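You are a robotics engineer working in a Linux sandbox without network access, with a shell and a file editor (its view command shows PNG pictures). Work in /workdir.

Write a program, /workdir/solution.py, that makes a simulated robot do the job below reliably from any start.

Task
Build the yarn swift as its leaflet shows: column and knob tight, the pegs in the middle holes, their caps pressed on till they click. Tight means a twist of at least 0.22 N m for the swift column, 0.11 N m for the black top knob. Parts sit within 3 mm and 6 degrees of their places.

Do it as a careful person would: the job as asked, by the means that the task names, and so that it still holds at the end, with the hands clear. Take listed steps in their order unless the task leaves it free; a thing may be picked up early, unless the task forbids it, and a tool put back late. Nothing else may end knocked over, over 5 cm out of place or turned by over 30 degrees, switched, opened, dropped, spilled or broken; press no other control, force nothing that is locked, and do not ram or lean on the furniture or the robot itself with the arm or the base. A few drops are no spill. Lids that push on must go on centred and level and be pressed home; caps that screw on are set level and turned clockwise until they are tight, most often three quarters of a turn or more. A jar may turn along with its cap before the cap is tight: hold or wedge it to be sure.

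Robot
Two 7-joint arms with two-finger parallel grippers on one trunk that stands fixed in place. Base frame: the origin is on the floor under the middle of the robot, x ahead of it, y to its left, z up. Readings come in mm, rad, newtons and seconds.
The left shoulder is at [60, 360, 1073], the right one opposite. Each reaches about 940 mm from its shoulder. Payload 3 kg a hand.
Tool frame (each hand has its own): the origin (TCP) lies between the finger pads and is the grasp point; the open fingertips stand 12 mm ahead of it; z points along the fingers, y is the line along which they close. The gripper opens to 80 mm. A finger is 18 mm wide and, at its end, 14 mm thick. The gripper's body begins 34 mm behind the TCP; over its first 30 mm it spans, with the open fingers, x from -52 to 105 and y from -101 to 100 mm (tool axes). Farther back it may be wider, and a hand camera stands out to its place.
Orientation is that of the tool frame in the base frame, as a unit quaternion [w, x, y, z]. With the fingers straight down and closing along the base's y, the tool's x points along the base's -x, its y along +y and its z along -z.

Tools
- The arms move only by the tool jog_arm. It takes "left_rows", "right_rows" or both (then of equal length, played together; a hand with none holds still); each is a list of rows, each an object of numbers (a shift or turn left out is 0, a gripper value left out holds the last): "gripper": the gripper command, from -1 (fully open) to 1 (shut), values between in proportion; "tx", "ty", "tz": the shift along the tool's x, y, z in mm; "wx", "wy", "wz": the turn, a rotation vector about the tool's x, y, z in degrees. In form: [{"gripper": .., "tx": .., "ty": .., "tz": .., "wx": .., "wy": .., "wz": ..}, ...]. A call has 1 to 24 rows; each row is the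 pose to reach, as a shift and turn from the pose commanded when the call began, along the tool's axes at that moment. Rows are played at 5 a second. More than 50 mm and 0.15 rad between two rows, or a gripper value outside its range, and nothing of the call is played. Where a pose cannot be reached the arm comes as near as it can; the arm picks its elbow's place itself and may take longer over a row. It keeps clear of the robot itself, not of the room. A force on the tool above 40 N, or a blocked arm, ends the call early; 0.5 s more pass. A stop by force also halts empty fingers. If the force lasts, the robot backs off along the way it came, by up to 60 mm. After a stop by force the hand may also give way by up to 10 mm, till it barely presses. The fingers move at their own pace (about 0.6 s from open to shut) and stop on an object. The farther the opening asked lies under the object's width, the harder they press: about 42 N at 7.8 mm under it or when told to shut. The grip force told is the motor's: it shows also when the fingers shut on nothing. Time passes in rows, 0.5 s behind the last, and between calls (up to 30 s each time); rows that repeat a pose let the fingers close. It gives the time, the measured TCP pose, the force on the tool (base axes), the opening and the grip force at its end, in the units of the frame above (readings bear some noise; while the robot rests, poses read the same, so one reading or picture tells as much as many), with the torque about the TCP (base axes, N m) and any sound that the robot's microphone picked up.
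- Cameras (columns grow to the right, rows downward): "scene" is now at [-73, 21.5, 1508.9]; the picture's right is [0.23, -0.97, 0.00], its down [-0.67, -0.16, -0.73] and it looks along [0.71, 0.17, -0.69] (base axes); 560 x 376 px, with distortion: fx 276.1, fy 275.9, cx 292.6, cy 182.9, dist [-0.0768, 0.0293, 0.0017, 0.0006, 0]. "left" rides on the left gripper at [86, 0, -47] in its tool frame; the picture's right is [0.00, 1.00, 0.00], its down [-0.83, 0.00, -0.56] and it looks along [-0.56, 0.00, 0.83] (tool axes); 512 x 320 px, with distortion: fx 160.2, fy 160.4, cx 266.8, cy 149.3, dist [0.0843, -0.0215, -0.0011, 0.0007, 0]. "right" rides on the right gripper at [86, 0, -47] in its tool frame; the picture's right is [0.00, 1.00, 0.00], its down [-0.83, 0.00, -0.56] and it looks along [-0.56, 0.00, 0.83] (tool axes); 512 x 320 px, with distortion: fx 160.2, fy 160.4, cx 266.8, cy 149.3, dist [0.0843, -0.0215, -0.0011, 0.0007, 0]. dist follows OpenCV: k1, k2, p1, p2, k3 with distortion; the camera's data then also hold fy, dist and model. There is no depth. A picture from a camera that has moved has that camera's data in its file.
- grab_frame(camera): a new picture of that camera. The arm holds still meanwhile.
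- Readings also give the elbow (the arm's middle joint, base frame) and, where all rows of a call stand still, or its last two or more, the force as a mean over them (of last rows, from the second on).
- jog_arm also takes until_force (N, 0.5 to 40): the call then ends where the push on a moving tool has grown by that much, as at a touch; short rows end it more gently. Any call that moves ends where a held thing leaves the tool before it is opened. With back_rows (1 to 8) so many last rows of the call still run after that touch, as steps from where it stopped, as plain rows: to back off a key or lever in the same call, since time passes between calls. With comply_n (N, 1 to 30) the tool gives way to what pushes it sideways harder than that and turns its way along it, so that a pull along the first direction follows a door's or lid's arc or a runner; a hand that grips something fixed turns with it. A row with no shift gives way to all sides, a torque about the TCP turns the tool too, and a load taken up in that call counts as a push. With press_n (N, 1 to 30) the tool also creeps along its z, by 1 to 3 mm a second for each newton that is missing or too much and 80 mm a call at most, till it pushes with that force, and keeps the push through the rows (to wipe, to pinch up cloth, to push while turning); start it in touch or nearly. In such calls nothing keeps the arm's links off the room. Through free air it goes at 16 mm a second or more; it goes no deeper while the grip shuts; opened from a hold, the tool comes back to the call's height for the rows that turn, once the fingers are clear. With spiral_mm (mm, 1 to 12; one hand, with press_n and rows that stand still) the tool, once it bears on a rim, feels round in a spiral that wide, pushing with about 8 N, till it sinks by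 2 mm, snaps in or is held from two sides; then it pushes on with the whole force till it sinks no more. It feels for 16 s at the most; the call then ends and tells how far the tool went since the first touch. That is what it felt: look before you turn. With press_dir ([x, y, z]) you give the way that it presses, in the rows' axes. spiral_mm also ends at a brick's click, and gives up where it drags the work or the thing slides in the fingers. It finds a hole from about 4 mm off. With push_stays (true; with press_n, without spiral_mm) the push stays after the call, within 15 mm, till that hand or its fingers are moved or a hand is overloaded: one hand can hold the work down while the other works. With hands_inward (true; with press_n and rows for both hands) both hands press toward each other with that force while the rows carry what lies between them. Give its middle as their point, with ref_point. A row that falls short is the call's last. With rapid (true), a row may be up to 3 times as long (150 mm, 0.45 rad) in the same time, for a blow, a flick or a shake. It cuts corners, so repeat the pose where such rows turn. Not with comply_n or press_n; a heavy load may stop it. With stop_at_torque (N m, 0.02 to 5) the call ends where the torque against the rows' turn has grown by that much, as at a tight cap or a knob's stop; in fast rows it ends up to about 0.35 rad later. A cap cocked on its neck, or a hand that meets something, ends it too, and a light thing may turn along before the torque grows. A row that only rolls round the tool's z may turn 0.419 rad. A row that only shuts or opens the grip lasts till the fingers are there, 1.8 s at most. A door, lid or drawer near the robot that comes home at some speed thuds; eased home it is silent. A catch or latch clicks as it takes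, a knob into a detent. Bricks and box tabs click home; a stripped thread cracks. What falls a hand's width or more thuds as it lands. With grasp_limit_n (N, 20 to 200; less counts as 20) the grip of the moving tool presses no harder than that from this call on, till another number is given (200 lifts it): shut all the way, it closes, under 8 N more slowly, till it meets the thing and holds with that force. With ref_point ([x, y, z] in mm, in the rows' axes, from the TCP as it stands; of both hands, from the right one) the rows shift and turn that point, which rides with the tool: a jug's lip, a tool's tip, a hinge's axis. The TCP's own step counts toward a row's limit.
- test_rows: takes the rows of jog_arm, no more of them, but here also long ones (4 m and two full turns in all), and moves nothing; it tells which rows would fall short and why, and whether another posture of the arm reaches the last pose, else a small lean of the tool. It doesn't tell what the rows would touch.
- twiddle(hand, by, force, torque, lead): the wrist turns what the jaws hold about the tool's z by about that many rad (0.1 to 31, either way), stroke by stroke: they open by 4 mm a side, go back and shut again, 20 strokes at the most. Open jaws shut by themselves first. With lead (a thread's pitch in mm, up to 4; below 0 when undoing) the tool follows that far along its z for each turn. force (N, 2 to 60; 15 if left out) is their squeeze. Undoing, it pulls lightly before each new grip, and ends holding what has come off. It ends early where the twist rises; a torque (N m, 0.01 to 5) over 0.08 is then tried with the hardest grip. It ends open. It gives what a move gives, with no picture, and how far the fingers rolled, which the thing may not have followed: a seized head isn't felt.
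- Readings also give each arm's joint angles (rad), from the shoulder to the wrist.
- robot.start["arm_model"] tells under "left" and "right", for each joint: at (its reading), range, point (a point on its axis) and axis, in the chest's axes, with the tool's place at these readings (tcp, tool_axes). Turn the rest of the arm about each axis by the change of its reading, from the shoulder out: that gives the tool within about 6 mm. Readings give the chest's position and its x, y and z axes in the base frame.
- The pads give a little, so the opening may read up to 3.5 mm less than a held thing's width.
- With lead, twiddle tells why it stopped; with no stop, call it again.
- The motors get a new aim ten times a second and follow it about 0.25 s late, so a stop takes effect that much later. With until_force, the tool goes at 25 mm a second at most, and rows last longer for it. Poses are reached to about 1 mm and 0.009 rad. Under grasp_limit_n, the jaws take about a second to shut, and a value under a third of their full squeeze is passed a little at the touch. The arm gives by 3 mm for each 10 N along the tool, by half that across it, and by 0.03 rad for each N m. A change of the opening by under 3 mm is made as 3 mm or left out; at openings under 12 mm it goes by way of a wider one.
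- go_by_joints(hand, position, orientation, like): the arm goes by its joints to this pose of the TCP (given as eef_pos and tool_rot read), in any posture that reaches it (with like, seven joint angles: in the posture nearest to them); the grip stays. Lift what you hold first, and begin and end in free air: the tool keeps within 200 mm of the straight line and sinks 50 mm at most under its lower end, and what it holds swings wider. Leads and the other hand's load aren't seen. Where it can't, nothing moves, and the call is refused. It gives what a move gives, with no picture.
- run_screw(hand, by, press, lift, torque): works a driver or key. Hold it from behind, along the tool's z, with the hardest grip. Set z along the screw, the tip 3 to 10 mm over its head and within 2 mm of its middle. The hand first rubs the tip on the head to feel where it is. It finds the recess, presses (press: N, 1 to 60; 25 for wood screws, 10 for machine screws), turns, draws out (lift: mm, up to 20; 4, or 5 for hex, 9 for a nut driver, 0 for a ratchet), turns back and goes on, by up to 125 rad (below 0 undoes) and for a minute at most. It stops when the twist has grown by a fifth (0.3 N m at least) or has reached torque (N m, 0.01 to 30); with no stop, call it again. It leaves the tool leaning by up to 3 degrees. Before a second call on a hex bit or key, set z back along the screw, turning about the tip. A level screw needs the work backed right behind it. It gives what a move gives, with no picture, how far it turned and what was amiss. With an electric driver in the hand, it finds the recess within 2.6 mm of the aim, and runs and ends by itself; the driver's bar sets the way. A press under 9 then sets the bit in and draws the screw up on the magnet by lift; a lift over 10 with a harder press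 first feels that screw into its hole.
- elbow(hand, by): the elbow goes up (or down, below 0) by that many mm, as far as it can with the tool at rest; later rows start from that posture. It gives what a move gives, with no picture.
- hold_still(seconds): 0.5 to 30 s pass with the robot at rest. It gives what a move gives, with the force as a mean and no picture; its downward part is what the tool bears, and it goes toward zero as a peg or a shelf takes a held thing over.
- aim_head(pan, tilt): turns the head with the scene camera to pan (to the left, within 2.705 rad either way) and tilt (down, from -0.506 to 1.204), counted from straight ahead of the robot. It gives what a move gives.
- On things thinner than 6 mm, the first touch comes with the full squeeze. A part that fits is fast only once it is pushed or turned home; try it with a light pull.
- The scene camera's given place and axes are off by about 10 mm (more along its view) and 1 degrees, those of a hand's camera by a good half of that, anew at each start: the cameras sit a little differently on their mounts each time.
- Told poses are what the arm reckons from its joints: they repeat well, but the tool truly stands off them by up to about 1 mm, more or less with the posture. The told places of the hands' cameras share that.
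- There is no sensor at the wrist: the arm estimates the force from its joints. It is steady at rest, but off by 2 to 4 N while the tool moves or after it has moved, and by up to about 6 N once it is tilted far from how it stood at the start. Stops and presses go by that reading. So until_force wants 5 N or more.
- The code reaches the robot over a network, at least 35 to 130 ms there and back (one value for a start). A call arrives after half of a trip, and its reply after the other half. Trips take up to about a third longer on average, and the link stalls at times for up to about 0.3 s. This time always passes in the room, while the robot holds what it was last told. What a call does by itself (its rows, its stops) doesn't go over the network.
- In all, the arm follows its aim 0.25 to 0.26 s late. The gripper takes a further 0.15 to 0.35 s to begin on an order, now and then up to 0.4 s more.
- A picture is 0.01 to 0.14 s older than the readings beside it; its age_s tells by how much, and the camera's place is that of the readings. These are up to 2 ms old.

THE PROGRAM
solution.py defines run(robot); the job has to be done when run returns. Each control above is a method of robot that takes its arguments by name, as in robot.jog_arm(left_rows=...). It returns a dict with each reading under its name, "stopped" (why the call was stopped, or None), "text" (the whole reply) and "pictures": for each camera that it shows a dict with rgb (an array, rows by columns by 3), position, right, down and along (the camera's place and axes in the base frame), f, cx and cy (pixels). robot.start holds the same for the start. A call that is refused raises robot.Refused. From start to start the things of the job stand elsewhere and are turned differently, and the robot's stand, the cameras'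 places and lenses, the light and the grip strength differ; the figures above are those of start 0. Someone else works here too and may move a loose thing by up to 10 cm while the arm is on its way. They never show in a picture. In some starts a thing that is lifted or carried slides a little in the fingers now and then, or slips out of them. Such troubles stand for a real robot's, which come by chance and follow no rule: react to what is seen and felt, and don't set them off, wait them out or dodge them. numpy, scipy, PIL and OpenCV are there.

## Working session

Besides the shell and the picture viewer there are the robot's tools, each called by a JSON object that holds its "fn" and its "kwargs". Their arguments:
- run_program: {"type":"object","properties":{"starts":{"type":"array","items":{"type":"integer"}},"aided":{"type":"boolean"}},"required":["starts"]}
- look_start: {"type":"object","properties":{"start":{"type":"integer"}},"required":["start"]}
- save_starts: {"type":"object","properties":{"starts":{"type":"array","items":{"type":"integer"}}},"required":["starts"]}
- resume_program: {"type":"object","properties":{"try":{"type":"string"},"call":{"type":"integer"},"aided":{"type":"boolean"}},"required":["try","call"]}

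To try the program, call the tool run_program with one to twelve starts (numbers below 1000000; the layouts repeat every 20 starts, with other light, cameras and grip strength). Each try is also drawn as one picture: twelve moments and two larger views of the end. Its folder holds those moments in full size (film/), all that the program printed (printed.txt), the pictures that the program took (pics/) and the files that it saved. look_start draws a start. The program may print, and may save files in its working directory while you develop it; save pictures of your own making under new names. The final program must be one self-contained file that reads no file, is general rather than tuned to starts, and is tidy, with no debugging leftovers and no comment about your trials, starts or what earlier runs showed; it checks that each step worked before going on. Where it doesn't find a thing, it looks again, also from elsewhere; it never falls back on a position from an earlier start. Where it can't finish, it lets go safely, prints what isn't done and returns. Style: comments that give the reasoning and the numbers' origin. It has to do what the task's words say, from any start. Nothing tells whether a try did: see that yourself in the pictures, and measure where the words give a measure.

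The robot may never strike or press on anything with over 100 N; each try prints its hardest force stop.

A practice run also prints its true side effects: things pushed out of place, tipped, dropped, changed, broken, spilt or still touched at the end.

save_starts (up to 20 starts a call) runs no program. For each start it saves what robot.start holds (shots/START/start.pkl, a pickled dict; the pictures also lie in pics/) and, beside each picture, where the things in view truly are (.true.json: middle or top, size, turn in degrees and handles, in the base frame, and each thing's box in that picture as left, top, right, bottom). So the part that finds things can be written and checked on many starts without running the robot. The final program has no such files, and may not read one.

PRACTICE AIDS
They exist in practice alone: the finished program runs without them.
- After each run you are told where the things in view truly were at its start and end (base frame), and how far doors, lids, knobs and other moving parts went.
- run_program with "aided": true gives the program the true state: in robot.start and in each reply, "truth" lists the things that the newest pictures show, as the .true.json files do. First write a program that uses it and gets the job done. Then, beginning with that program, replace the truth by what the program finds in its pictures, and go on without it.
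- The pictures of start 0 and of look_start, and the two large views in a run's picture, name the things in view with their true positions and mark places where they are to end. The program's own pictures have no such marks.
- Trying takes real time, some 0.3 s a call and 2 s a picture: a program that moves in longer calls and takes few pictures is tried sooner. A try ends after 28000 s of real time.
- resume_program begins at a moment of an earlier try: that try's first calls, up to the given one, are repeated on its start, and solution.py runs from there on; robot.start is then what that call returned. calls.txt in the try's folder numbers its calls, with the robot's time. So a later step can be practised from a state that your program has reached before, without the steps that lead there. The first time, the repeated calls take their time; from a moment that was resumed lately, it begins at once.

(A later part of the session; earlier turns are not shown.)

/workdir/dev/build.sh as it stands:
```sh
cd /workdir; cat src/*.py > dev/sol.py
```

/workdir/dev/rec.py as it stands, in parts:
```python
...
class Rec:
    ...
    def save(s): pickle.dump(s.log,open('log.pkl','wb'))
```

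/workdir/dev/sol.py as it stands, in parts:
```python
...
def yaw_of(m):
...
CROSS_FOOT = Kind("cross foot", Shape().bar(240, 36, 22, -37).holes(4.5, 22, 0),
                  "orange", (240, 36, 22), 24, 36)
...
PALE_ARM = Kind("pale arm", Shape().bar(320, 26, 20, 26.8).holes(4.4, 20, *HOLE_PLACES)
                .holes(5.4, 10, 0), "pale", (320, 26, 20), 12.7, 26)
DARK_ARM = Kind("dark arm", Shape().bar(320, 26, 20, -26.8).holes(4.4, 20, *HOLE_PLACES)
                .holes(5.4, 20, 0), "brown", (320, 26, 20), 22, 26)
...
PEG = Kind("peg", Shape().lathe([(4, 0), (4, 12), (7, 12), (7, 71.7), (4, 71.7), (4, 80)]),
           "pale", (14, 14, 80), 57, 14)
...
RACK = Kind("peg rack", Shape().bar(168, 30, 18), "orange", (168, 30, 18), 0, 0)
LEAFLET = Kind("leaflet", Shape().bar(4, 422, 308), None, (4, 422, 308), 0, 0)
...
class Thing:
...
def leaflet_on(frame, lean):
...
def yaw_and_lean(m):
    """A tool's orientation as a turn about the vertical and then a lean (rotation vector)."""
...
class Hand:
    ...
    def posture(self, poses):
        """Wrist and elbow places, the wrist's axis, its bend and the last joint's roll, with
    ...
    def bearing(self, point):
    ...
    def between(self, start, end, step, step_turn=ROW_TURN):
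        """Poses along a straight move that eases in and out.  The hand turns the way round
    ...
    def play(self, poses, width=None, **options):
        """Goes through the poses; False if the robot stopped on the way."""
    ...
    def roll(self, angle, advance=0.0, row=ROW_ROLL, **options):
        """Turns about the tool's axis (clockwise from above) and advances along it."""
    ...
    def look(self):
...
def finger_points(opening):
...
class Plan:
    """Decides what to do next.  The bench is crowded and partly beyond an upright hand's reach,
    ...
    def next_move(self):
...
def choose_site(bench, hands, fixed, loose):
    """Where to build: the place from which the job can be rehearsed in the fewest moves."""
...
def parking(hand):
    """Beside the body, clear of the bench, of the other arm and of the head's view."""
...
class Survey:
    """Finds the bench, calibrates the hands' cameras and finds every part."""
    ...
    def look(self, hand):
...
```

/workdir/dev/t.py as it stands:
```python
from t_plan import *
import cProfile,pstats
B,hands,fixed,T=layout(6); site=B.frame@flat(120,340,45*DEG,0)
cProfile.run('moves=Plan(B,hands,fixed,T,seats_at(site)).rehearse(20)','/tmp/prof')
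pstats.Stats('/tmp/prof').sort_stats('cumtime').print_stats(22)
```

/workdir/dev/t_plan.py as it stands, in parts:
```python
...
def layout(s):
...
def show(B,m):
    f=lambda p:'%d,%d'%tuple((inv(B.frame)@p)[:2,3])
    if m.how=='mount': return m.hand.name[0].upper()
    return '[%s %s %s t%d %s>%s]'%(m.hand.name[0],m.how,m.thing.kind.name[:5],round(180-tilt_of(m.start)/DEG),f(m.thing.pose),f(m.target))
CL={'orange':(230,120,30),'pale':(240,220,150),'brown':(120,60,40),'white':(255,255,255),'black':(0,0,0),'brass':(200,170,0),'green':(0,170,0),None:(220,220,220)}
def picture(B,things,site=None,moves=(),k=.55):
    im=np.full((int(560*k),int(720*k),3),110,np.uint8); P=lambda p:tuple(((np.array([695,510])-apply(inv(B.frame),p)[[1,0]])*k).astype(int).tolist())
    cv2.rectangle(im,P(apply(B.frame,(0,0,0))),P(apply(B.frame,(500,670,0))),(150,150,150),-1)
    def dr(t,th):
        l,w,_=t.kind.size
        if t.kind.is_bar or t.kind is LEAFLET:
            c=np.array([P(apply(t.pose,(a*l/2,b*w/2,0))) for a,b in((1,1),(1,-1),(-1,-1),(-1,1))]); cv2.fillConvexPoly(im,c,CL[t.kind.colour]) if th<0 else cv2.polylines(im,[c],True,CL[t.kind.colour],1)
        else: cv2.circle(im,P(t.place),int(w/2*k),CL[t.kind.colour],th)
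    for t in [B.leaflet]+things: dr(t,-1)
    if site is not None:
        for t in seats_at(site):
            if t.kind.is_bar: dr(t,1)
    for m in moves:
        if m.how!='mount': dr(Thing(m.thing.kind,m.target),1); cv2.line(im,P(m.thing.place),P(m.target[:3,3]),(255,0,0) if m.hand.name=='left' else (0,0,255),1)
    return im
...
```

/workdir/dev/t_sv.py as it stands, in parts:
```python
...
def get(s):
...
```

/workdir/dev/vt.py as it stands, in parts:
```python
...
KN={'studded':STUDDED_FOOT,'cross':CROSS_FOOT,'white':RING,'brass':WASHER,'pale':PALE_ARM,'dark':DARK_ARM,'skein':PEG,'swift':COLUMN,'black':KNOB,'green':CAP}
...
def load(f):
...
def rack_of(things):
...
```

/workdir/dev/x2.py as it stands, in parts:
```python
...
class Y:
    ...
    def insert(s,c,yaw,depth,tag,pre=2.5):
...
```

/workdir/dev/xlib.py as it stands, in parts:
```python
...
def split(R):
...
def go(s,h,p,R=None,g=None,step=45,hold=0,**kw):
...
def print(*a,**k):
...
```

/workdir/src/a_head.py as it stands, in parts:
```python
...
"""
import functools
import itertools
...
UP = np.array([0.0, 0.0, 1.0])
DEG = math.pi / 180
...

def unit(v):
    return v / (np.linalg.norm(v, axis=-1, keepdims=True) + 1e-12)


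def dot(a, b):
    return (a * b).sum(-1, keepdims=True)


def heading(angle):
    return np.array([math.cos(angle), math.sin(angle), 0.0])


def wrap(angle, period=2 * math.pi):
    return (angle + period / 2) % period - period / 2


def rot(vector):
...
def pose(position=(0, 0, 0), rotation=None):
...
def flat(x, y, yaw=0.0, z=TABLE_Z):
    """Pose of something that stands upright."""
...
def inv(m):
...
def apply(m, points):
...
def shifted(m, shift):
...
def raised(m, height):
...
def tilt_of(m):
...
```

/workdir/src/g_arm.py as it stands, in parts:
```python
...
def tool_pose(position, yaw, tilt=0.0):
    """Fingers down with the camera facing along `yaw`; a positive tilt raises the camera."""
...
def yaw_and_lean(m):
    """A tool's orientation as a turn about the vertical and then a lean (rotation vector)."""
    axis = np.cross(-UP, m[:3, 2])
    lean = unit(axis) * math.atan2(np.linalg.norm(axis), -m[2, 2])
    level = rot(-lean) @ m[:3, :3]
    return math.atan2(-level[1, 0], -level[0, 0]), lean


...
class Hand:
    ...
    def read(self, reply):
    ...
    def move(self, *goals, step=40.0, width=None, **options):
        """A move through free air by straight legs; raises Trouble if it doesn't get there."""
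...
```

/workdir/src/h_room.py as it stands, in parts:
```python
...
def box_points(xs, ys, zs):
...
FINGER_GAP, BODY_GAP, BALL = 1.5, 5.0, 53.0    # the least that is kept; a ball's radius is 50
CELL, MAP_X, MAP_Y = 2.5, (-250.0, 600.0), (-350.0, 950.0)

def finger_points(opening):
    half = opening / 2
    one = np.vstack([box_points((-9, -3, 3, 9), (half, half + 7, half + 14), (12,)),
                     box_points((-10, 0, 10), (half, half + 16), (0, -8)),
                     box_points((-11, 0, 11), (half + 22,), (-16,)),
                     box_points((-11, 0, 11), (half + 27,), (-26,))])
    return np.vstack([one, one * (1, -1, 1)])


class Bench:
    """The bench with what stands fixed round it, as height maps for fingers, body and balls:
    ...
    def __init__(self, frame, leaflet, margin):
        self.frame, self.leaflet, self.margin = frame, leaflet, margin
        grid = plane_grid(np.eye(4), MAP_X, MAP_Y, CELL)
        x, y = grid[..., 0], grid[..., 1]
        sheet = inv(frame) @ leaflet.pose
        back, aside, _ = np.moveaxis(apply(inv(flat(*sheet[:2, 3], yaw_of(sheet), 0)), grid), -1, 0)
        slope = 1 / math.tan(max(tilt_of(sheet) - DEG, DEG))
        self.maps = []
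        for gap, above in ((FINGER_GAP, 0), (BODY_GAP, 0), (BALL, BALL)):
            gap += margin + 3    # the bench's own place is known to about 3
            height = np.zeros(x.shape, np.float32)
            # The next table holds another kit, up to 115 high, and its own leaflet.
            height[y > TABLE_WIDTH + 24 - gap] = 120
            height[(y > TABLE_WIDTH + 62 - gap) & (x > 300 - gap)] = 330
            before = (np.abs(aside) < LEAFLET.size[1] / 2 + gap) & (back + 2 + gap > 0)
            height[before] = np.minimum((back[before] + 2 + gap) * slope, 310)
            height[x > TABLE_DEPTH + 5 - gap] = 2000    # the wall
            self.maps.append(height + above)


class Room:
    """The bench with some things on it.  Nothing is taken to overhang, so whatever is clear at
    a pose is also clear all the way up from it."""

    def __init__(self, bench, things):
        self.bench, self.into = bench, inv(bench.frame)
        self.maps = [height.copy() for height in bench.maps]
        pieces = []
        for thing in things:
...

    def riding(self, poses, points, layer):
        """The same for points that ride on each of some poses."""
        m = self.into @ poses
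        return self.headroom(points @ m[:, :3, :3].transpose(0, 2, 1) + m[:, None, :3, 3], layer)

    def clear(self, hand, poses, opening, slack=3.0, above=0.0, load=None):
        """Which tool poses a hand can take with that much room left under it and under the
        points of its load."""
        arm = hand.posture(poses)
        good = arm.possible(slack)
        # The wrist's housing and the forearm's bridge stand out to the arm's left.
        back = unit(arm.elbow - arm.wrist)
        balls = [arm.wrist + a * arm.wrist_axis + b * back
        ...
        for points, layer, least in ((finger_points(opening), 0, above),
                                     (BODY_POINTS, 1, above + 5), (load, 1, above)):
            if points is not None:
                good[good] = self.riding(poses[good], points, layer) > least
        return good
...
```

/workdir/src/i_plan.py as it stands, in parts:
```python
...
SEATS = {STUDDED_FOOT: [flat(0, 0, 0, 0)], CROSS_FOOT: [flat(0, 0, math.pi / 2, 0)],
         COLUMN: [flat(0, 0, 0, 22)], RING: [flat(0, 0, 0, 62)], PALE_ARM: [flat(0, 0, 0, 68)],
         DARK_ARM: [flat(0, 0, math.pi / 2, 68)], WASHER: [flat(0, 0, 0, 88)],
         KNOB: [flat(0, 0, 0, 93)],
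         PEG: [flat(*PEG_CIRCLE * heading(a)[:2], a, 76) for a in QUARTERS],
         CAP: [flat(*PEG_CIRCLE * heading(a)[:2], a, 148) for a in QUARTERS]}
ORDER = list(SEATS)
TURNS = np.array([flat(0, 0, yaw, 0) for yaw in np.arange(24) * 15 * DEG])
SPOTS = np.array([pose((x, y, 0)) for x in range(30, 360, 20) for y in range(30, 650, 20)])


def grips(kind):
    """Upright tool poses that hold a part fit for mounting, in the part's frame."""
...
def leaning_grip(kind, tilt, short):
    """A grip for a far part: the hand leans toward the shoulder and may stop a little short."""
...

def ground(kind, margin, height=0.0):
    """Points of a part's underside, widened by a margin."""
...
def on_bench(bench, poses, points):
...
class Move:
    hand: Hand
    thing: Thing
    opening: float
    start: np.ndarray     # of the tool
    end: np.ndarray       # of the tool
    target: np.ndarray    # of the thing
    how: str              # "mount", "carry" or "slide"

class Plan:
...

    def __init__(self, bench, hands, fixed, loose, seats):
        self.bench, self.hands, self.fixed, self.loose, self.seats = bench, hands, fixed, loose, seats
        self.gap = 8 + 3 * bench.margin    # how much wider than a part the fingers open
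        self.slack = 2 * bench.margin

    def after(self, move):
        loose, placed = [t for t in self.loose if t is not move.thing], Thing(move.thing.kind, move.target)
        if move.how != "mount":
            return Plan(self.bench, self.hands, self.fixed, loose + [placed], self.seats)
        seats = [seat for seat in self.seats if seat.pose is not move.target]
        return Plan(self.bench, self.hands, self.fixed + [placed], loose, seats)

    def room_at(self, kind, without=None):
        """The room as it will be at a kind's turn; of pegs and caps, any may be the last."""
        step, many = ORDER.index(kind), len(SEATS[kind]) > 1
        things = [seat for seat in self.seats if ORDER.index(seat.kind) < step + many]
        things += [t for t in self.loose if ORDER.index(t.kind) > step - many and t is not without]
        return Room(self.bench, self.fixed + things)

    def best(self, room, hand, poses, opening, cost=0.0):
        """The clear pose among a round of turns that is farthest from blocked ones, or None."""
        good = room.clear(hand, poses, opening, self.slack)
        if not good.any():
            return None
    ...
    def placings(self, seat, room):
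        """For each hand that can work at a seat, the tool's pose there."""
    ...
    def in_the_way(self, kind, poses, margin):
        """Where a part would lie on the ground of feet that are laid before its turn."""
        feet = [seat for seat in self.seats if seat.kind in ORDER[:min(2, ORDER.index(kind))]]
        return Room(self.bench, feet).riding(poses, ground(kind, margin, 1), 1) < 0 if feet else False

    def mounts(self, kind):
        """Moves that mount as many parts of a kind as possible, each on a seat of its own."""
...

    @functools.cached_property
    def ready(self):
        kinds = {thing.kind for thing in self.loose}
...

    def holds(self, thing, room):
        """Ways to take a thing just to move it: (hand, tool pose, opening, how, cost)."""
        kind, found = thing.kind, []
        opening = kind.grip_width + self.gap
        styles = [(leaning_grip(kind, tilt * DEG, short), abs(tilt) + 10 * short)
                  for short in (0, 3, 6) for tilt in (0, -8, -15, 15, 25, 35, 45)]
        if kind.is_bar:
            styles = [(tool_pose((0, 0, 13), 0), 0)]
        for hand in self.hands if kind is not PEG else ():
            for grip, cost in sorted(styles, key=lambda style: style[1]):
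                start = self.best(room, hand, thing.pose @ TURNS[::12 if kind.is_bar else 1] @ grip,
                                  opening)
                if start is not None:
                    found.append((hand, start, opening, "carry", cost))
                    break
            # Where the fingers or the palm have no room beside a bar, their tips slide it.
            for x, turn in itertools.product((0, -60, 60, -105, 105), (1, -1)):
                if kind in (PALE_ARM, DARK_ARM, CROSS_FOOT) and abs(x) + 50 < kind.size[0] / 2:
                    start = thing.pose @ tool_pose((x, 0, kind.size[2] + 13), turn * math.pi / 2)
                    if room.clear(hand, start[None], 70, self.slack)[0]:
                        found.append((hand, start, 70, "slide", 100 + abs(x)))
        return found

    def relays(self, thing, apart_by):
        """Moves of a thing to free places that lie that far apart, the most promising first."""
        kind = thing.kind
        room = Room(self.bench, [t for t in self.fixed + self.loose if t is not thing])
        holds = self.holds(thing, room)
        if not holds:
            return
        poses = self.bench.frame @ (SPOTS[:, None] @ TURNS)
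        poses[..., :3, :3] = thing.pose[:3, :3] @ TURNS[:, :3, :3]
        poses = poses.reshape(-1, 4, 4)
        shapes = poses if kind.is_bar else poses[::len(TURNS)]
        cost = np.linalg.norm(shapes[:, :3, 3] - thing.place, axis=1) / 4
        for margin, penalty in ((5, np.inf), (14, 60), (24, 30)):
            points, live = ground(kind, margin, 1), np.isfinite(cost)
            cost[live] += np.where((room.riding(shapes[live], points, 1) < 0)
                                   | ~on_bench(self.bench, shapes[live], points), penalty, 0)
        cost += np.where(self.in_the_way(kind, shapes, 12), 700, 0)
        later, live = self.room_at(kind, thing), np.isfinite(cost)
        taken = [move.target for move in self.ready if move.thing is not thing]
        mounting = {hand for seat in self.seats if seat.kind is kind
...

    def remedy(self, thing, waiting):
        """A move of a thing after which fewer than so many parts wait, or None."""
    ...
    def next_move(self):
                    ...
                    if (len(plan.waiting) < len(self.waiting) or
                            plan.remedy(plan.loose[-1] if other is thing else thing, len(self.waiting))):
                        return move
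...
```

View /workdir/view/a.png

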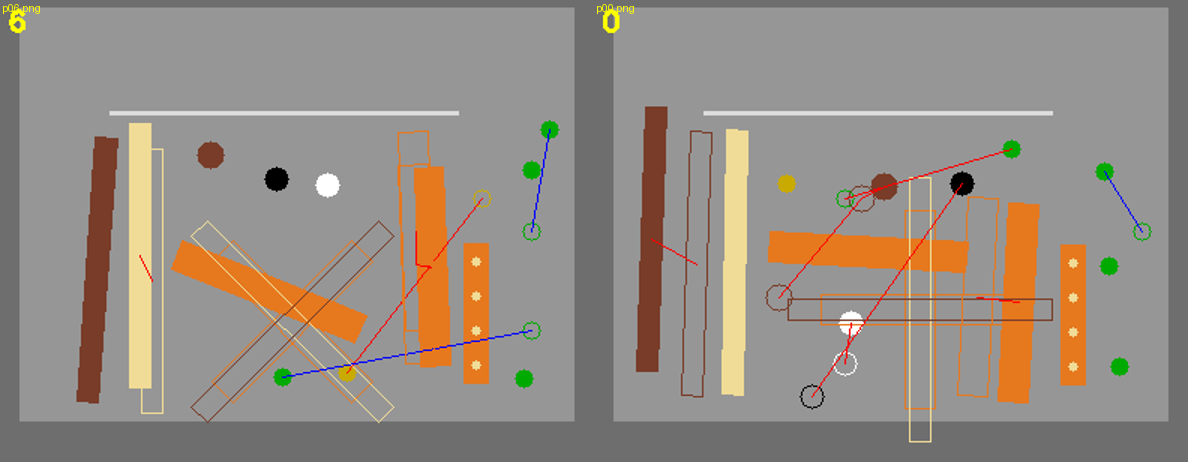

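```bash
cd /workdir && python3 - <<'E'
s=open('src/a_head.py').read()
s=s.replace('''def unit(v):
    return v / (np.linalg.norm(v, axis=-1, keepdims=True) + 1e-12)


def dot(a, b):
    return (a * b).sum(-1, keepdims=True)
''','''def dot(a, b):
    return np.einsum("...i,...i->...", a, b)[..., None]


def cross(a, b):
    """As np.cross, but far quicker on small arrays."""
    return a[..., [1, 2, 0]] * b[..., [2, 0, 1]] - a[..., [2, 0, 1]] * b[..., [1, 2, 0]]


def unit(v):
    return v / (np.sqrt(dot(v, v)) + 1e-12)
''')
open('src/a_head.py','w').write(s)
s=open('src/g_arm.py').read().replace('np.cross(','cross(')
open('src/g_arm.py','w').write(s)
s=open('src/h_room.py').read()
a=s.index('class Room:'); b=s.index('    def riding')
s=s[:a].rstrip('\n')+'''
        self.maps = np.array(self.maps)


@functools.lru_cache(maxsize=200)
def relief(kind, pose_bytes, margin):
    """The three height maps of a part at a pose in the bench's frame, and the window of the
    bench's maps that they belong in."""
    pieces, m = [], np.frombuffer(pose_bytes).reshape(4, 4)
    for low, high, is_round in kind.shape.solids:
        corners = apply(m, box_points(*zip(low, high)))
        upright = is_round and tilt_of(m) < 0.2
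        outline = corners.mean(0, keepdims=True) if upright else corners
        pieces.append((corners[:, 2].max(), (outline[:, :2] - (MAP_X[0], MAP_Y[0])) / CELL,
                       upright * (high[0] - low[0]) / 2 + margin))
    spread, pad = np.vstack([outline for _, outline, _ in pieces]), (BALL + margin + 20) / CELL
    size = np.diff([MAP_X, MAP_Y])[:, 0] / CELL
    first = np.clip(spread.min(0) - pad, 0, size - 1).astype(int)
    last = np.clip(spread.max(0) + pad, 1, size).astype(int)
    maps = np.zeros((3, *(last - first)), np.float32)
    # A ball's underside is followed in three steps.
    layers = (((FINGER_GAP, 0),), ((BODY_GAP, 0),), ((BALL, 33), (43, 47), (28, BALL)))
    for height, steps in zip(maps, layers):
        grown = [(top + up, outline, (radius + gap) / CELL)
                 for top, outline, radius in pieces for gap, up in steps]
        for top, outline, radius in sorted(grown, key=lambda piece: piece[0]):
            cells = ((outline - first)[:, ::-1] * 16).astype(np.int32)
            if len(cells) == 1:
                cv2.circle(height, cells[0].tolist(), int(radius * 16), top, -1, shift=4)
            else:
                hull = cv2.convexHull(cells)
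                cv2.fillConvexPoly(height, hull, top, shift=4)
                cv2.polylines(height, [hull], True, top, max(round(2 * radius), 1), shift=4)
    return maps, (slice(None), *map(slice, first, last))


class Room:
    """The bench with some things on it.  Nothing is taken to overhang, so whatever is clear at
    a pose is also clear all the way up from it."""

    def __init__(self, bench, things):
        self.bench, self.into, self.maps = bench, inv(bench.frame), bench.maps.copy()
        for thing in things:
            maps, window = relief(thing.kind, (self.into @ thing.pose).tobytes(), bench.margin)
            np.maximum(self.maps[window], maps, out=self.maps[window])

    def headroom(self, points, layer):
        """Least height of each row of points (in the bench's frame) over what is under them."""
        height = self.maps[layer]
        i, j = ((points[..., k] * (1 / CELL) + (0.5 - low / CELL)).astype(np.int32).clip(0, n - 1)
                for k, low, n in zip((0, 1), (MAP_X[0], MAP_Y[0]), height.shape))
        return (points[..., 2] - height.take(i * height.shape[1] + j)).min(-1)

'''+s[b:]
s=s.replace('''        m = self.into @ poses
        return self.headroom(points @ m[:, :3, :3].transpose(0, 2, 1) + m[:, None, :3, 3], layer)
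''','''        m = (self.into @ poses)[:, :3].astype(np.float32)
        spread = m.reshape(-1, 4) @ np.vstack([points.T, np.ones(len(points))]).astype(np.float32)
        return self.headroom(spread.reshape(-1, 3, len(points)).transpose(0, 2, 1), layer)
''')
s=s.replace("def finger_points","@functools.lru_cache\ndef finger_points")
s=s.replace("            if points is not None:\n","            if points is not None and good.any():\n")
open('src/h_room.py','w').write(s)

s=open('src/i_plan.py').read()
s=s.replace("def grips(kind)","@functools.cache\ndef grips(kind)").replace("def ground(kind","@functools.cache\ndef ground(kind")
a=s.index('    def __init__(self, bench, hands, fixed, loose, seats):'); b=s.index('    def best(')
s=s[:a]+'''    def __init__(self, bench, hands, fixed, loose, seats):
        self.bench, self.hands, self.fixed, self.loose, self.seats = bench, hands, fixed, loose, seats
        self.gap = 8 + 3 * bench.margin    # how much wider than a part the fingers open
        self.slack = 2 * bench.margin
        self.known = {}                    # mounting moves by what stands on the bench

    def after(self, move):
        plan = copy.copy(self)
        plan.loose = [thing for thing in self.loose if thing is not move.thing]
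        if move.how == "mount":
            plan.fixed = self.fixed + [move.target]
            plan.seats = [seat for seat in self.seats if seat is not move.target]
        else:
            plan.loose.append(move.target)
        return plan

    def things_at(self, kind):
        """What else stands there at a kind's turn; of pegs and caps, any may be the last."""
        step, many = ORDER.index(kind), len(SEATS[kind]) > 1
        return (self.fixed + [seat for seat in self.seats if ORDER.index(seat.kind) < step + many]
                + [thing for thing in self.loose if ORDER.index(thing.kind) > step - many])

'''+s[b:]
a=s.index('    def mounts(self, kind):'); b=s.index('    def holds(')
s=s[:a]+'''    def mounts(self, kind, things):
        """Moves that mount as many parts of a kind as possible, each on a seat of its own."""
        room, opening = Room(self.bench, self.things_at(kind)), kind.grip_width + self.gap
        seats = [(seat, self.placings(seat, room)) for seat in self.seats if seat.kind is kind]
        covered = self.in_the_way(kind, np.array([thing.pose for thing in things]), 5)
        options = []
        for thing, is_covered in zip(things, covered):
            starts = {hand: self.best(room, hand, thing.pose @ grips(kind), opening)
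                      for hand in self.hands if not is_covered}
            options.append([[Move(hand, thing, seat, opening, starts[hand], end, "mount")
                             for hand, end in ends.items() if starts.get(hand) is not None]
                            for seat, ends in seats])
        return max(([row[k][0] for row, k in zip(options, order) if row[k]]
                    for order in itertools.permutations(range(len(seats)), len(things))), key=len)

    def ready(self):
        """The mounting moves that will be possible as things lie now."""
        moves = []
        for kind in ORDER:
            things = [thing for thing in self.loose if thing.kind is kind]
            key = frozenset([*self.things_at(kind), *things, len(things)])
            if things and key not in self.known:
                self.known[key] = self.mounts(kind, things)
            moves += self.known[key] if things else []
        return moves

    def waiting(self):
        ready = {move.thing for move in self.ready()}
        return sorted((thing for thing in self.loose if thing not in ready),
                      key=lambda thing: ORDER.index(thing.kind))

'''+s[b:]
s=s.replace("return Room(self.bench, feet).riding(poses, ground(kind, margin, 1), 1) < 0 if feet else False","return Room(self.bench, feet).riding(poses, ground(kind, margin, 1), 1) < 0")
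s=s.replace('''    thing: Thing
    opening: float
    start: np.ndarray     # of the tool
    end: np.ndarray       # of the tool
    target: np.ndarray    # of the thing
    how: str              # "mount", "carry" or "slide"''','''    thing: Thing
    target: Thing        # the same part where it is to go
    opening: float
    start: np.ndarray    # the tool's pose at either end
    end: np.ndarray
    how: str             # "mount", "carry" or "slide"''')
a=s.index('    def holds('); b=s.index('    def remedy(')
s=s[:a]+'''    def holds(self, thing, room):
        """Ways to take a thing just to move it: (hand, tool pose, opening, how, cost)."""
        kind, found = thing.kind, []
        turns = thing.pose @ TURNS[::12 if kind.is_bar else 1]
        lifts = [(tool_pose((0, 0, 13), 0), 0)] if kind.is_bar else [
            (leaning_grip(kind, tilt * DEG, short), abs(tilt) + 10 * short)
            for short in (0, 3, 6) for tilt in (0, -8, -15, 15, 25, 35, 45)]
        # Where the fingers or the palm have no room beside a bar, their tips slide it.
        slides = [(tool_pose((x, 0, kind.size[2] + 13), math.pi / 2), 60 + abs(x))
                  for x in (0, -60, 60, -105, 105)
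                  if kind in (PALE_ARM, DARK_ARM, CROSS_FOOT) and abs(x) + 50 < kind.size[0] / 2]
        for hand in self.hands if kind is not PEG else ():
            for styles, opening, how in ((lifts, kind.grip_width + self.gap, "carry"),
                                         (slides, 70, "slide")):
                starts = ((self.best(room, hand, turns @ grip, opening), cost)
                          for grip, cost in sorted(styles, key=lambda style: style[1]))
                clear = ((hand, m, opening, how, cost) for m, cost in starts if m is not None)
                found += itertools.islice(clear, 2 if how == "slide" else 1)
        return found

    def spot_costs(self, thing, poses, room):
        """How bad each place is for a thing: far, cramped, in the way or useless at its turn."""
        kind = thing.kind
        cost = np.linalg.norm(poses[:, :3, 3] - thing.place, axis=1) / 4
        for margin, penalty in ((5, np.inf), (14, 60), (24, 30)):
            points, live = ground(kind, margin, 1), np.isfinite(cost)
            cost[live] += np.where((room.riding(poses[live], points, 1) < 0)
                                   | ~on_bench(self.bench, poses[live], points), penalty, 0)
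        live = np.isfinite(cost)
        later = Room(self.bench, [other for other in self.things_at(kind) if other is not thing])
        taken = [move.target for move in self.ready() if move.thing is not thing]
        seats = [seat for seat in self.seats if seat.kind is kind and seat not in taken]
        tools = (poses[live, None] @ grips(kind)).reshape(-1, 4, 4)
        ways = sum((later.clear(hand, tools, kind.grip_width + self.gap + 4, 15.0)
                    for hand in {hand for seat in seats for hand in self.placings(seat, later)}),
                   np.zeros(len(tools))).reshape(-1, len(grips(kind))).mean(1)
        cost[live] += (np.where(ways > 0, 150 * np.maximum(0.3 - ways, 0), 500)
                       + 700 * self.in_the_way(kind, poses[live], 12))
        return cost

    def relays(self, thing, spacing):
        """Moves of a thing to free places that lie that far apart, the most promising first."""
        kind = thing.kind
        room = Room(self.bench, [other for other in self.fixed + self.loose if other is not thing])
        holds = self.holds(thing, room)
        if not holds:
            return
        places = apply(self.bench.frame, SPOTS).repeat(len(YAWS), 0)
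        turns = np.tile(wrap(YAWS), len(SPOTS))

        def on_the_way(chosen, share):
            poses = np.tile(np.eye(4), (len(places[chosen]), 1, 1))
            poses[:, :3, :3] = Rotation.from_rotvec(np.outer(share * turns[chosen], UP)).as_matrix()
            poses = poses @ pose(rotation=thing.pose[:3, :3])
            poses[:, :3, 3] = thing.place + share * (places[chosen] - thing.place)
            return poses

        poses = on_the_way(slice(None), 1.0)
        alike = poses.reshape(len(SPOTS), -1, 4, 4)[:, :12 if kind.is_bar else 1]
        cost = self.spot_costs(thing, alike.reshape(-1, 4, 4), room).reshape(len(SPOTS), -1)
        cost = np.tile(cost, len(YAWS) // cost.shape[1]).ravel()
        costs = []
        for hand, start, opening, how, extra in holds:
            grip, sliding = inv(thing.pose) @ start, how == "slide"
            good = np.isfinite(cost) & (np.abs(turns) < (1.6 if sliding else 4))
            good[good] = room.clear(hand, poses[good] @ grip, opening, 10.0)
            for share in np.arange(0.06, 1, 0.06) if sliding else ():
                way = on_the_way(good, share)
                good[good] = (room.clear(hand, way @ grip, opening, self.slack)
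                              & (room.riding(way, ground(kind, 0, 1), 0) > 0))
            costs.append(np.where(good, cost + extra + (10 + 30 * sliding) * np.abs(turns), np.inf))
        costs = np.array(costs)
        while np.isfinite(costs.min()):
            k, place = np.unravel_index(costs.argmin(), costs.shape)
            hand, start, opening, how, _ = holds[k]
            yield Move(hand, thing, Thing(kind, poses[place]), opening, start,
                       poses[place] @ inv(thing.pose) @ start, how)
            costs[:, np.linalg.norm(places - places[place], axis=1) < spacing] = np.inf

'''+s[b:]
s=s.replace('''TURNS = np.array([flat(0, 0, yaw, 0) for yaw in np.arange(24) * 15 * DEG])
SPOTS = np.array([pose((x, y, 0)) for x in range(30, 360, 20) for y in range(30, 650, 20)])''','''YAWS = np.arange(24) * 15 * DEG
TURNS = np.array([flat(0, 0, yaw, 0) for yaw in YAWS])
SPOTS = box_points(range(30, 360, 20), range(30, 650, 20), [0])''')
import re
s=re.sub(r'\.waiting(?!\()','.waiting()',s).replace("in self.ready if","in self.ready() if")
s=s.replace("plan.loose[-1] if other is thing","move.target if other is thing")
open('src/i_plan.py','w').write(s)
E
sed -i 's/^import functools/import copy\nimport functools/' src/a_head.py; sh dev/build.sh; cd dev; sed -i 's/f(m.target))/f(m.target.pose))/; s/dr(Thing(m.thing.kind,m.target),1)/dr(m.target,1)/; s/P(m.target\[:3,3\])/P(m.target.place)/' t_plan.py; OMP_NUM_THREADS=1 python3 t.py | cut -c1-130 | tail -26
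```

```text
   ncalls  tottime  percall  cumtime  percall filename:lineno(function)
        1    0.000    0.000    2.574    2.574 {built-in method builtins.exec}
        1    0.000    0.000    2.574    2.574 <string>:1(<module>)
        1    0.000    0.000    2.574    2.574 /workdir/dev/sol.py:1274(rehearse)
       21    0.001    0.000    2.571    0.122 /workdir/dev/sol.py:1250(next_move)
       12    0.000    0.000    2.210    0.184 /workdir/dev/sol.py:1245(remedy)
       28    0.000    0.000    2.210    0.079 {built-in method builtins.next}
       17    0.000    0.000    2.210    0.130 /workdir/dev/sol.py:1247(<genexpr>)
       24    0.019    0.001    1.760    0.073 /workdir/dev/sol.py:1206(relays)
       12    0.023    0.002    1.155    0.096 /workdir/dev/sol.py:1186(spot_costs)
     1408    0.208    0.000    1.062    0.001 /workdir/dev/sol.py:980(riding)
      732    0.072    0.000    0.886    0.001 /workdir/dev/sol.py:986(clear)
     2140    0.081    0.000    0.876    0.000 /workdir/dev/sol.py:973(headroom)
       61    0.004    0.000    0.750    0.012 /workdir/dev/sol.py:1150(ready)
       33    0.000    0.000    0.744    0.023 /workdir/dev/sol.py:1161(waiting)
       60    0.006    0.000    0.735    0.012 /workdir/dev/sol.py:1135(mounts)
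      436    0.009    0.000    0.678    0.002 /workdir/dev/sol.py:1107(best)
     1020    0.220    0.000    0.608    0.001 /workdir/dev/sol.py:762(posture)
     2140    0.517    0.000    0.517    0.000 {method 'take' of 'numpy.ndarray' objects}
       97    0.005    0.000    0.341    0.004 /workdir/dev/sol.py:1116(placings)
     6420    0.128    0.000    0.244    0.000 /workdir/dev/sol.py:976(<genexpr>)
      188    0.102    0.001    0.242    0.001 /workdir/dev/sol.py:967(__init__)
      321    0.003    0.000    0.156    0.000 {built-in method builtins.sum}
```

```bash
cd /workdir/dev; cat > pl.sh <<'E'
export OMP_NUM_THREADS=1; (timeout 560 python3 t_plan.py 0 2 4 6 8 10 12 14 16 18 > /tmp/a.txt 2>&1 &  timeout 560 python3 t_plan.py 1 3 5 7 9 11 13 15 17 19 > /tmp/b.txt 2>&1; wait); cat /tmp/a.txt /tmp/b.txt | sort -n | sed 's/ carry / /g; s/ t0 / /g'; python3 mont.py /workdir/view/a.png 5 1 0 ../view/p[01]?.png
E
sh pl.sh
```

```text
0 13s site 150,300,165 [l colum t8 284,344>270,350][l black t25 288,249>50,430][r green t25 301,76>130,30][l colum 270,350>130,450]L[l slide cross 143,180>150,230]L[l green t45 330,189>30,170]LLL[l slide dark  220,625>190,570]LLLLLLLLRLL
1 16 NO SITE 214s
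2 16 NO SITE 127s
3 9s site 195,320,135 [r colum t35 396,68>70,350][r brass 78,288>50,290][l black t8 315,283>30,470][r green 154,267>30,170][l slide cross 193,173>170,230]LLLLL[l slide dark  180,599>190,570]LLLLLLLLLRL
4 9s site 209,379,135 [l slide cross 158,226>69,329][l white t8 163,632>209,270][l green t8 326,205>270,190]L[l pale  200,524>170,510]LLLL[l slide dark  200,584>210,570]L[l brass t15 216,644>210,590]LLLLLLLLRL
5 16 NO SITE 165s
6 5s site 120,380,135 [l brass 58,275>270,110][r green 52,353>110,50][l slide cross 186,171>210,210][r green t8 353,29>230,50]LL[l slide pale  200,525>170,510]LLLLLLLLLLLRLL
7 16 NO SITE 94s
8 16 NO SITE 149s
10 6s site 120,380,135 [l brass 126,450>290,390][r black t15 364,50>230,30][l green 257,334>90,230]L[l slide cross 151,182>230,250]LRLL[l slide dark  210,598>170,550]LLRLLLLLLRL
12 16 NO SITE 95s
14 16 NO SITE 114s
```

```bash
cd /workdir/dev; cat > t_dbg.py <<'E'
from t_plan import *
import sol
ims=[]
for s in map(int,sys.argv[1:]):
    B,hands,fixed,T=layout(s); n=[0]
    def reh(self,most):
        plan,moves=self,[]; t0=time.time()
        while plan.loose and len(moves)<30:
            m=plan.next_move()
            if m is None: break
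            moves.append(m); plan=plan.after(m)
        site=self.seats[0].pose; r=inv(B.frame)@site
        print(s,'%.0fs'%(time.time()-t0),'site %d,%d,%d'%(*r[:2,3],round(yaw_of(r)/DEG)),''.join(show(B,m) for m in moves),'STUCK',[t.kind.name[:5]+'%d,%d'%tuple((inv(B.frame)@t.pose)[:2,3]) for t in plan.waiting()],flush=True)
        ims.append(picture(B,fixed+T,site,moves)); raise StopIteration
    sol.Plan.rehearse=reh
    try: choose_site(B,hands,fixed,T); print(s,'no candidates')
    except StopIteration: pass
save('a.png',ims,4)
E
OMP_NUM_THREADS=1 python3 t_dbg.py 1 2 5 7 8 9 12 14 | sed 's/ carry / /g; s/ t0 / /g'
```

```text
1 4s site 150,340,0 [r colum t15 328,101>290,50][r black t25 278,269>210,50]L STUCK ['cross159,179', 'dark 185,625', 'green384,89']
2 2s site 180,420,15 [l cross 140,287>150,250][l colum t35 310,243>110,50][r green t15 292,36>30,470][l green t8 212,178>190,189] STUCK ['studd269,434', 'pale 188,639', 'dark 222,586', 'black346,70']
5 4s site 135,340,30 [l slide cross 161,235>170,250][l pale  200,525>170,530][l brass 122,467>70,590]LL[l green t45 329,285>30,90]RLL[l slide dark  275,625>190,610][l slide dark  190,610>190,550]LL STUCK ['black380,111']
7 3s site 180,340,165 [l brass 72,439>70,470][l green t8 319,174>290,150]LLLLL[l slide dark  284,604>290,570]LL STUCK ['black420,96']
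8 4s site 134,420,165 [l white 103,359>150,270][l brass 49,357>30,230][l green 73,259>30,170]L STUCK ['cross212,194', 'colum426,97', 'pale 198,537', 'dark 204,620']
9 3s site 135,320,15 [l white t8 310,387>270,410][l green 80,238>50,170][r green t8 343,46>310,50]L[l slide cross 223,186>170,210]LLLL[l slide dark  189,597>190,570]LLRLLRRRLR STUCK ['green414,70']
12 4s site 135,380,165 [r green t8 331,98>310,90]L STUCK ['cross145,176', 'pale 199,524', 'dark 191,589', 'brass232,645', 'green330,240']
14 3s site 180,300,60 [l brass 75,435>110,450][r green t15 328,67>50,450][l pale  192,518>170,510][l slide dark  284,612>170,570] STUCK ['studd225,213']
```

View /workdir/view/a.png

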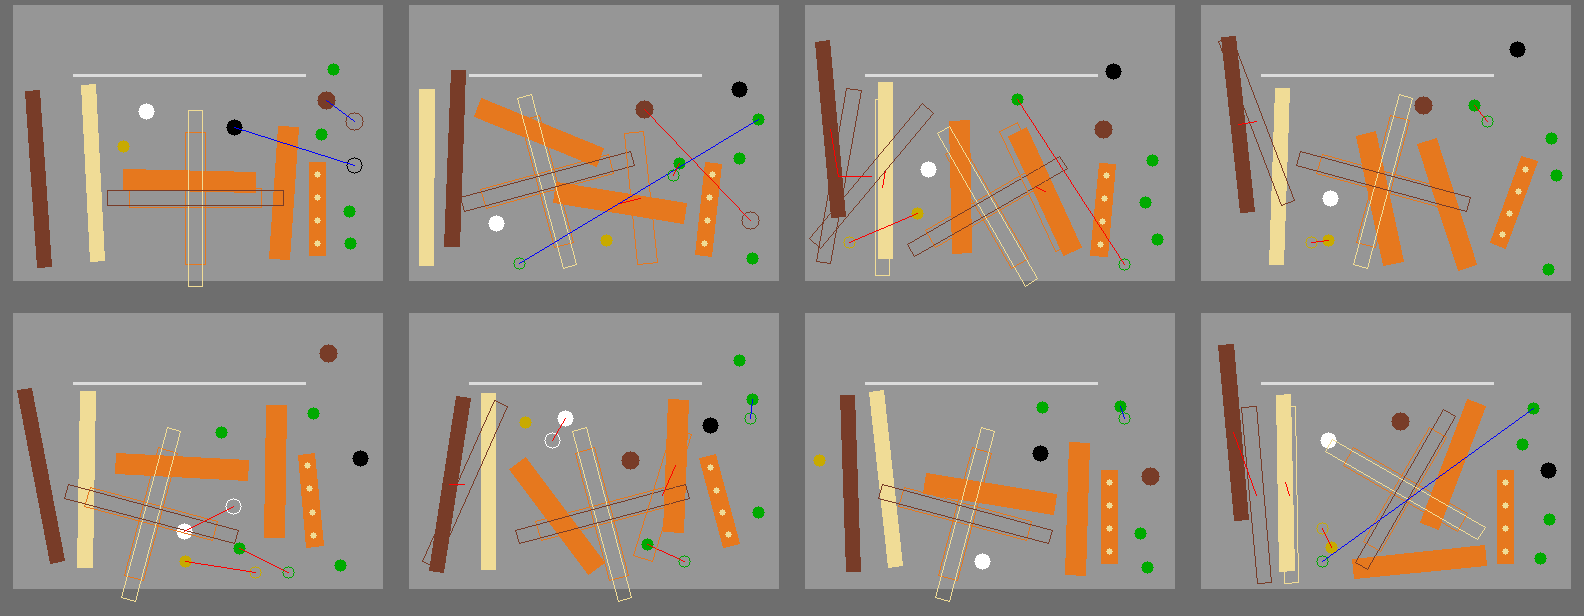

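```bash
cd /workdir/dev; cat > t_far.py <<'E'
from t_plan import *
def why(room,hand,poses,opening):
    arm=hand.posture(poses); back=unit(arm.elbow-arm.wrist)
    balls=[arm.wrist+a*arm.wrist_axis+b*back for a,b in ((-10,0),(30,0),(75,0),(60,80),(60,160),(0,260))]+[poses[:,:3,3]-z*poses[:,:3,2] for z in (160,210,260)]
    bh=np.array([room.headroom(apply(room.into,b[:,None]),2) for b in balls])
    bp=np.array([room.riding(poses,p[None],1)-5 for p in BODY_POINTS])
    return arm,bh,room.riding(poses,finger_points(opening),0),bp
for s,kind,xy in [(1,CAP,(384,89)),(2,KNOB,(346,70)),(5,KNOB,(380,111)),(7,KNOB,(420,96)),(8,COLUMN,(426,97)),(9,CAP,(414,70))]:
    B,hands,fixed,T=layout(s); t=min(T,key=lambda t:np.linalg.norm((inv(B.frame)@t.pose)[:2,3]-xy)); h=hands[1]
    room=Room(B,[o for o in fixed+T if o is not t and (o.kind is not COLUMN)]); print(s,t.kind.name,'r',round(math.dist(t.place[:2],h.shoulder[:2])),'bearing in bench',round((h.bearing(t.place)-yaw_of(B.frame))/DEG))
    for tilt in (25,35,45,55):
        yaws=np.arange(-60,61,5)*DEG; poses=np.array([flat(*t.place[:2],h.bearing(t.place)+math.pi+a)@leaning_grip(kind,tilt*DEG,6) for a in yaws])
        arm,bh,fh,bp=why(room,h,poses,kind.grip_width+14)
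        sc=np.minimum.reduce([arm.slack,bh.min(0),fh+5,bp.min(0),(ROLL_HALF_RANGE-.2-abs(arm.roll))/DEG]); k=sc.argmax()
        print('   t%d dyaw %d slack %.0f roll %.0f bend %.2f ball%d %.0f fing %.0f body %.0f'%(tilt,round(yaws[k]/DEG),arm.slack[k],arm.roll[k]/DEG,arm.bend[k],bh[:,k].argmin(),bh[:,k].min(),fh[k],bp[:,k].min()),BODY_POINTS[bp[:,k].argmin()], 'ok:',(yaws[sc>0]/DEG).round())
E
python3 t_far.py
```

```text
1 green cap r 883 bearing in bench 18
   t25 dyaw 0 slack -8 roll -135 bend 0.70 ball2 27 fing 1 body 15 [ 21.  -50.5 -34. ] ok: []
   t35 dyaw 0 slack 7 roll -135 bend 0.35 ball2 -4 fing 1 body 17 [-53. -16. -45.] ok: []
   t45 dyaw 5 slack 13 roll -157 bend 0.09 ball2 -17 fing 1 body 5 [-53. -16. -45.] ok: []
   t55 dyaw 20 slack 10 roll -83 bend -0.27 ball2 -3 fing 1 body -8 [-53. -16. -45.] ok: []
2 black knob r 888 bearing in bench 15
   t25 dyaw 0 slack -12 roll -135 bend 0.71 ball2 33 fing 7 body 17 [-53.  16. -45.] ok: []
   t35 dyaw 5 slack 3 roll -145 bend 0.40 ball2 10 fing 7 body 5 [-53.  16. -45.] ok: [0. 5.]
   t45 dyaw 35 slack -2 roll 158 bend 0.61 ball6 82 fing 7 body -7 [-53. -16. -45.] ok: []
   t55 dyaw 45 slack -8 roll 137 bend 0.75 ball6 61 fing 8 body -6 [-38. -16. -45.] ok: []
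5 black knob r 848 bearing in bench 10
   t25 dyaw -10 slack 26 roll -118 bend 0.47 ball2 26 fing -98 body -37 [  21. -101.  -34.] ok: []
   t35 dyaw -10 slack 41 roll -107 bend 0.20 ball2 -13 fing -96 body -2 [  21. -101.  -34.] ok: []
   t45 dyaw -10 slack 31 roll -102 bend 0.08 ball2 -21 fing -105 body 11 [-53. -16. -45.] ok: []
   t55 dyaw 45 slack 25 roll 121 bend 0.68 ball6 61 fing 8 body -52 [110.   0. -31.] ok: []
7 black knob r 889 bearing in bench 22
   t25 dyaw 15 slack -15 roll -156 bend 0.74 ball2 53 fing 7 body -237 [ 66. -15. -31.] ok: []
   t35 dyaw 0 slack 2 roll -135 bend 0.41 ball2 2 fing -119 body -213 [ 95. -15. -31.] ok: []
   t45 dyaw 0 slack 10 roll -135 bend 0.11 ball2 -33 fing -107 body -73 [ 21.  -50.5 -34. ] ok: []
   t55 dyaw 20 slack 6 roll 148 bend 0.27 ball0 -3 fing 8 body -1 [-53. -16. -45.] ok: []
8 column r 664 bearing in bench 54
   t25 dyaw -10 slack 194 roll -114 bend 0.07 ball6 150 fing 43 body -201 [ 66. -15. -31.] ok: []
   t35 dyaw -40 slack 180 roll -34 bend 0.38 ball6 124 fing 43 body -142 [ 21.   -37.88 -34.  ] ok: []
   t45 dyaw -35 slack 155 roll -162 bend -0.60 ball1 24 fing 43 body -85 [ 21.  -50.5 -34. ] ok: []
   t55 dyaw -15 slack 215 roll -139 bend -0.78 ball2 31 fing 44 body 35 [-53. -16. -45.] ok: [-20. -15.]
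9 green cap r 883 bearing in bench 10
   t25 dyaw 25 slack -15 roll -170 bend 0.77 ball2 57 fing 1 body 3 [ 21.   -75.75 -34.  ] ok: []
   t35 dyaw 35 slack -7 roll 169 bend 0.70 ball2 81 fing 1 body 4 [ -21. -101.  -34.] ok: []
   t45 dyaw 40 slack -4 roll 152 bend 0.68 ball6 76 fing 1 body 5 [-53. -16. -45.] ok: []
   t55 dyaw 40 slack 1 roll 136 bend 0.64 ball6 54 fing 1 body -8 [-53. -16. -45.] ok: []
```

```bash
cd /workdir && python3 - <<'E'
s=open('src/h_room.py').read()
s=s.replace("            before = (np.abs(aside) < LEAFLET.size[1] / 2 + gap) & (back + 2 + gap > 0)\n            height[before] = np.minimum((back[before] + 2 + gap) * slope, 310)",
"""            under = ((np.abs(aside) < LEAFLET.size[1] / 2 + gap) & (back > -2 - gap)
                     & (back < 85 + gap))
            height[under] = np.minimum((back[under] + 2 + gap) * slope, 310)""")
open('src/h_room.py','w').write(s)
E
sh dev/build.sh; cat > solution.py <<'E'
import sys,os,time,pickle,traceback
sys.path.insert(0,'/workdir/dev')
from vt import *
from rec import Rec
from xlib import print
K={k.name:k for k in [*KN.values(),RACK]}
def run(robot):
    r=Rec(robot); S=Survey(r); s=int(os.getcwd().split('start')[-1])%20
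    fr,T,_=pickle.load(open(f'/workdir/dev/lay{s}.pkl','rb')); T=[Thing(K[n],p) for n,p in T]; T.append(rack_of(T))
    S.bench=B=Bench(fr,leaflet_on(fr,13*DEG),0.0); S.things=T; h=S.hands[1]
    def tell(tag,t):
        h.look(); u=min([x for x in r.truth if x['name'].split()[0]==t.kind.name.split()[0]],key=lambda x:math.dist(x['centre'][:2],t.place[:2]),default=None)
        print(tag,h.pose[:3,3],'lag',h.pose[:3,3]-h.aim[:3,3],'F',h.force,'open',h.opening,h.stopped,u and (u['centre'],u['tilt']))
    try:
        for x in S.hands: x.move(parking(x))
        xy={5:(380,111),7:(420,96),9:(414,70),1:(384,89),2:(346,70)}[s]
        t=min(T,key=lambda t:np.linalg.norm((inv(fr)@t.pose)[:2,3]-xy)); room=S.room(t); drag=s in(5,7,1); C=[]
        for tilt in range(20,50,3):
            for a in range(-40,41,3):
                y=flat(*t.place[:2],h.bearing(t.place)+math.pi+a*DEG); c,sn=math.cos(tilt*DEG),math.sin(tilt*DEG)
                off={5:7,7:0,1:2}.get(s)
                C.append(y@(tool_pose((12*sn-9*c-off,0,t.kind.size[2]+12*c+9*sn+1),0,tilt*DEG) if drag else leaning_grip(t.kind,tilt*DEG,9)))
        C=np.array(C); w=0 if drag else t.kind.grip_width+10; ok=room.clear(h,C,w,1.0); sl=np.minimum(h.posture(C).slack,12)
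        k=np.argmax(np.where(ok,sl+10*ok.reshape(10,-1).mean(1).repeat(27),-99)); m=C[k]; print(t.kind.name,t.place,ok.sum(),'tilt',180-tilt_of(m)/DEG,'slack',h.posture(m).slack)
        if not ok.any(): return
        S.go(h,raised(m,25),S.room(),w); tell('hover',t); print(h.elbow,h.posture(h.pose).elbow)
        h.move(m,step=6); tell('at',t)
        back=-heading(yaw_and_lean(m)[0]+math.pi)
        if drag:
            m=raised(m,-3); h.play([m,m,m]); tell('pressed',t)
            for k in range(3):
                e=shifted(h.aim,20*back); h.play(h.between(h.aim,e,4)+[e]); tell('drag',t)
            h.move(raised(h.aim,25),step=10); tell('up',t)
        else:
            h.grip(); tell('grip',t); h.move(raised(h.aim,15),step=8); tell('up',t); h.move(shifted(h.aim,back*40+UP*30),step=15); tell('back',t)
    except Exception: print(traceback.format_exc())
    r.save()
E
```

```text
(no output)
```

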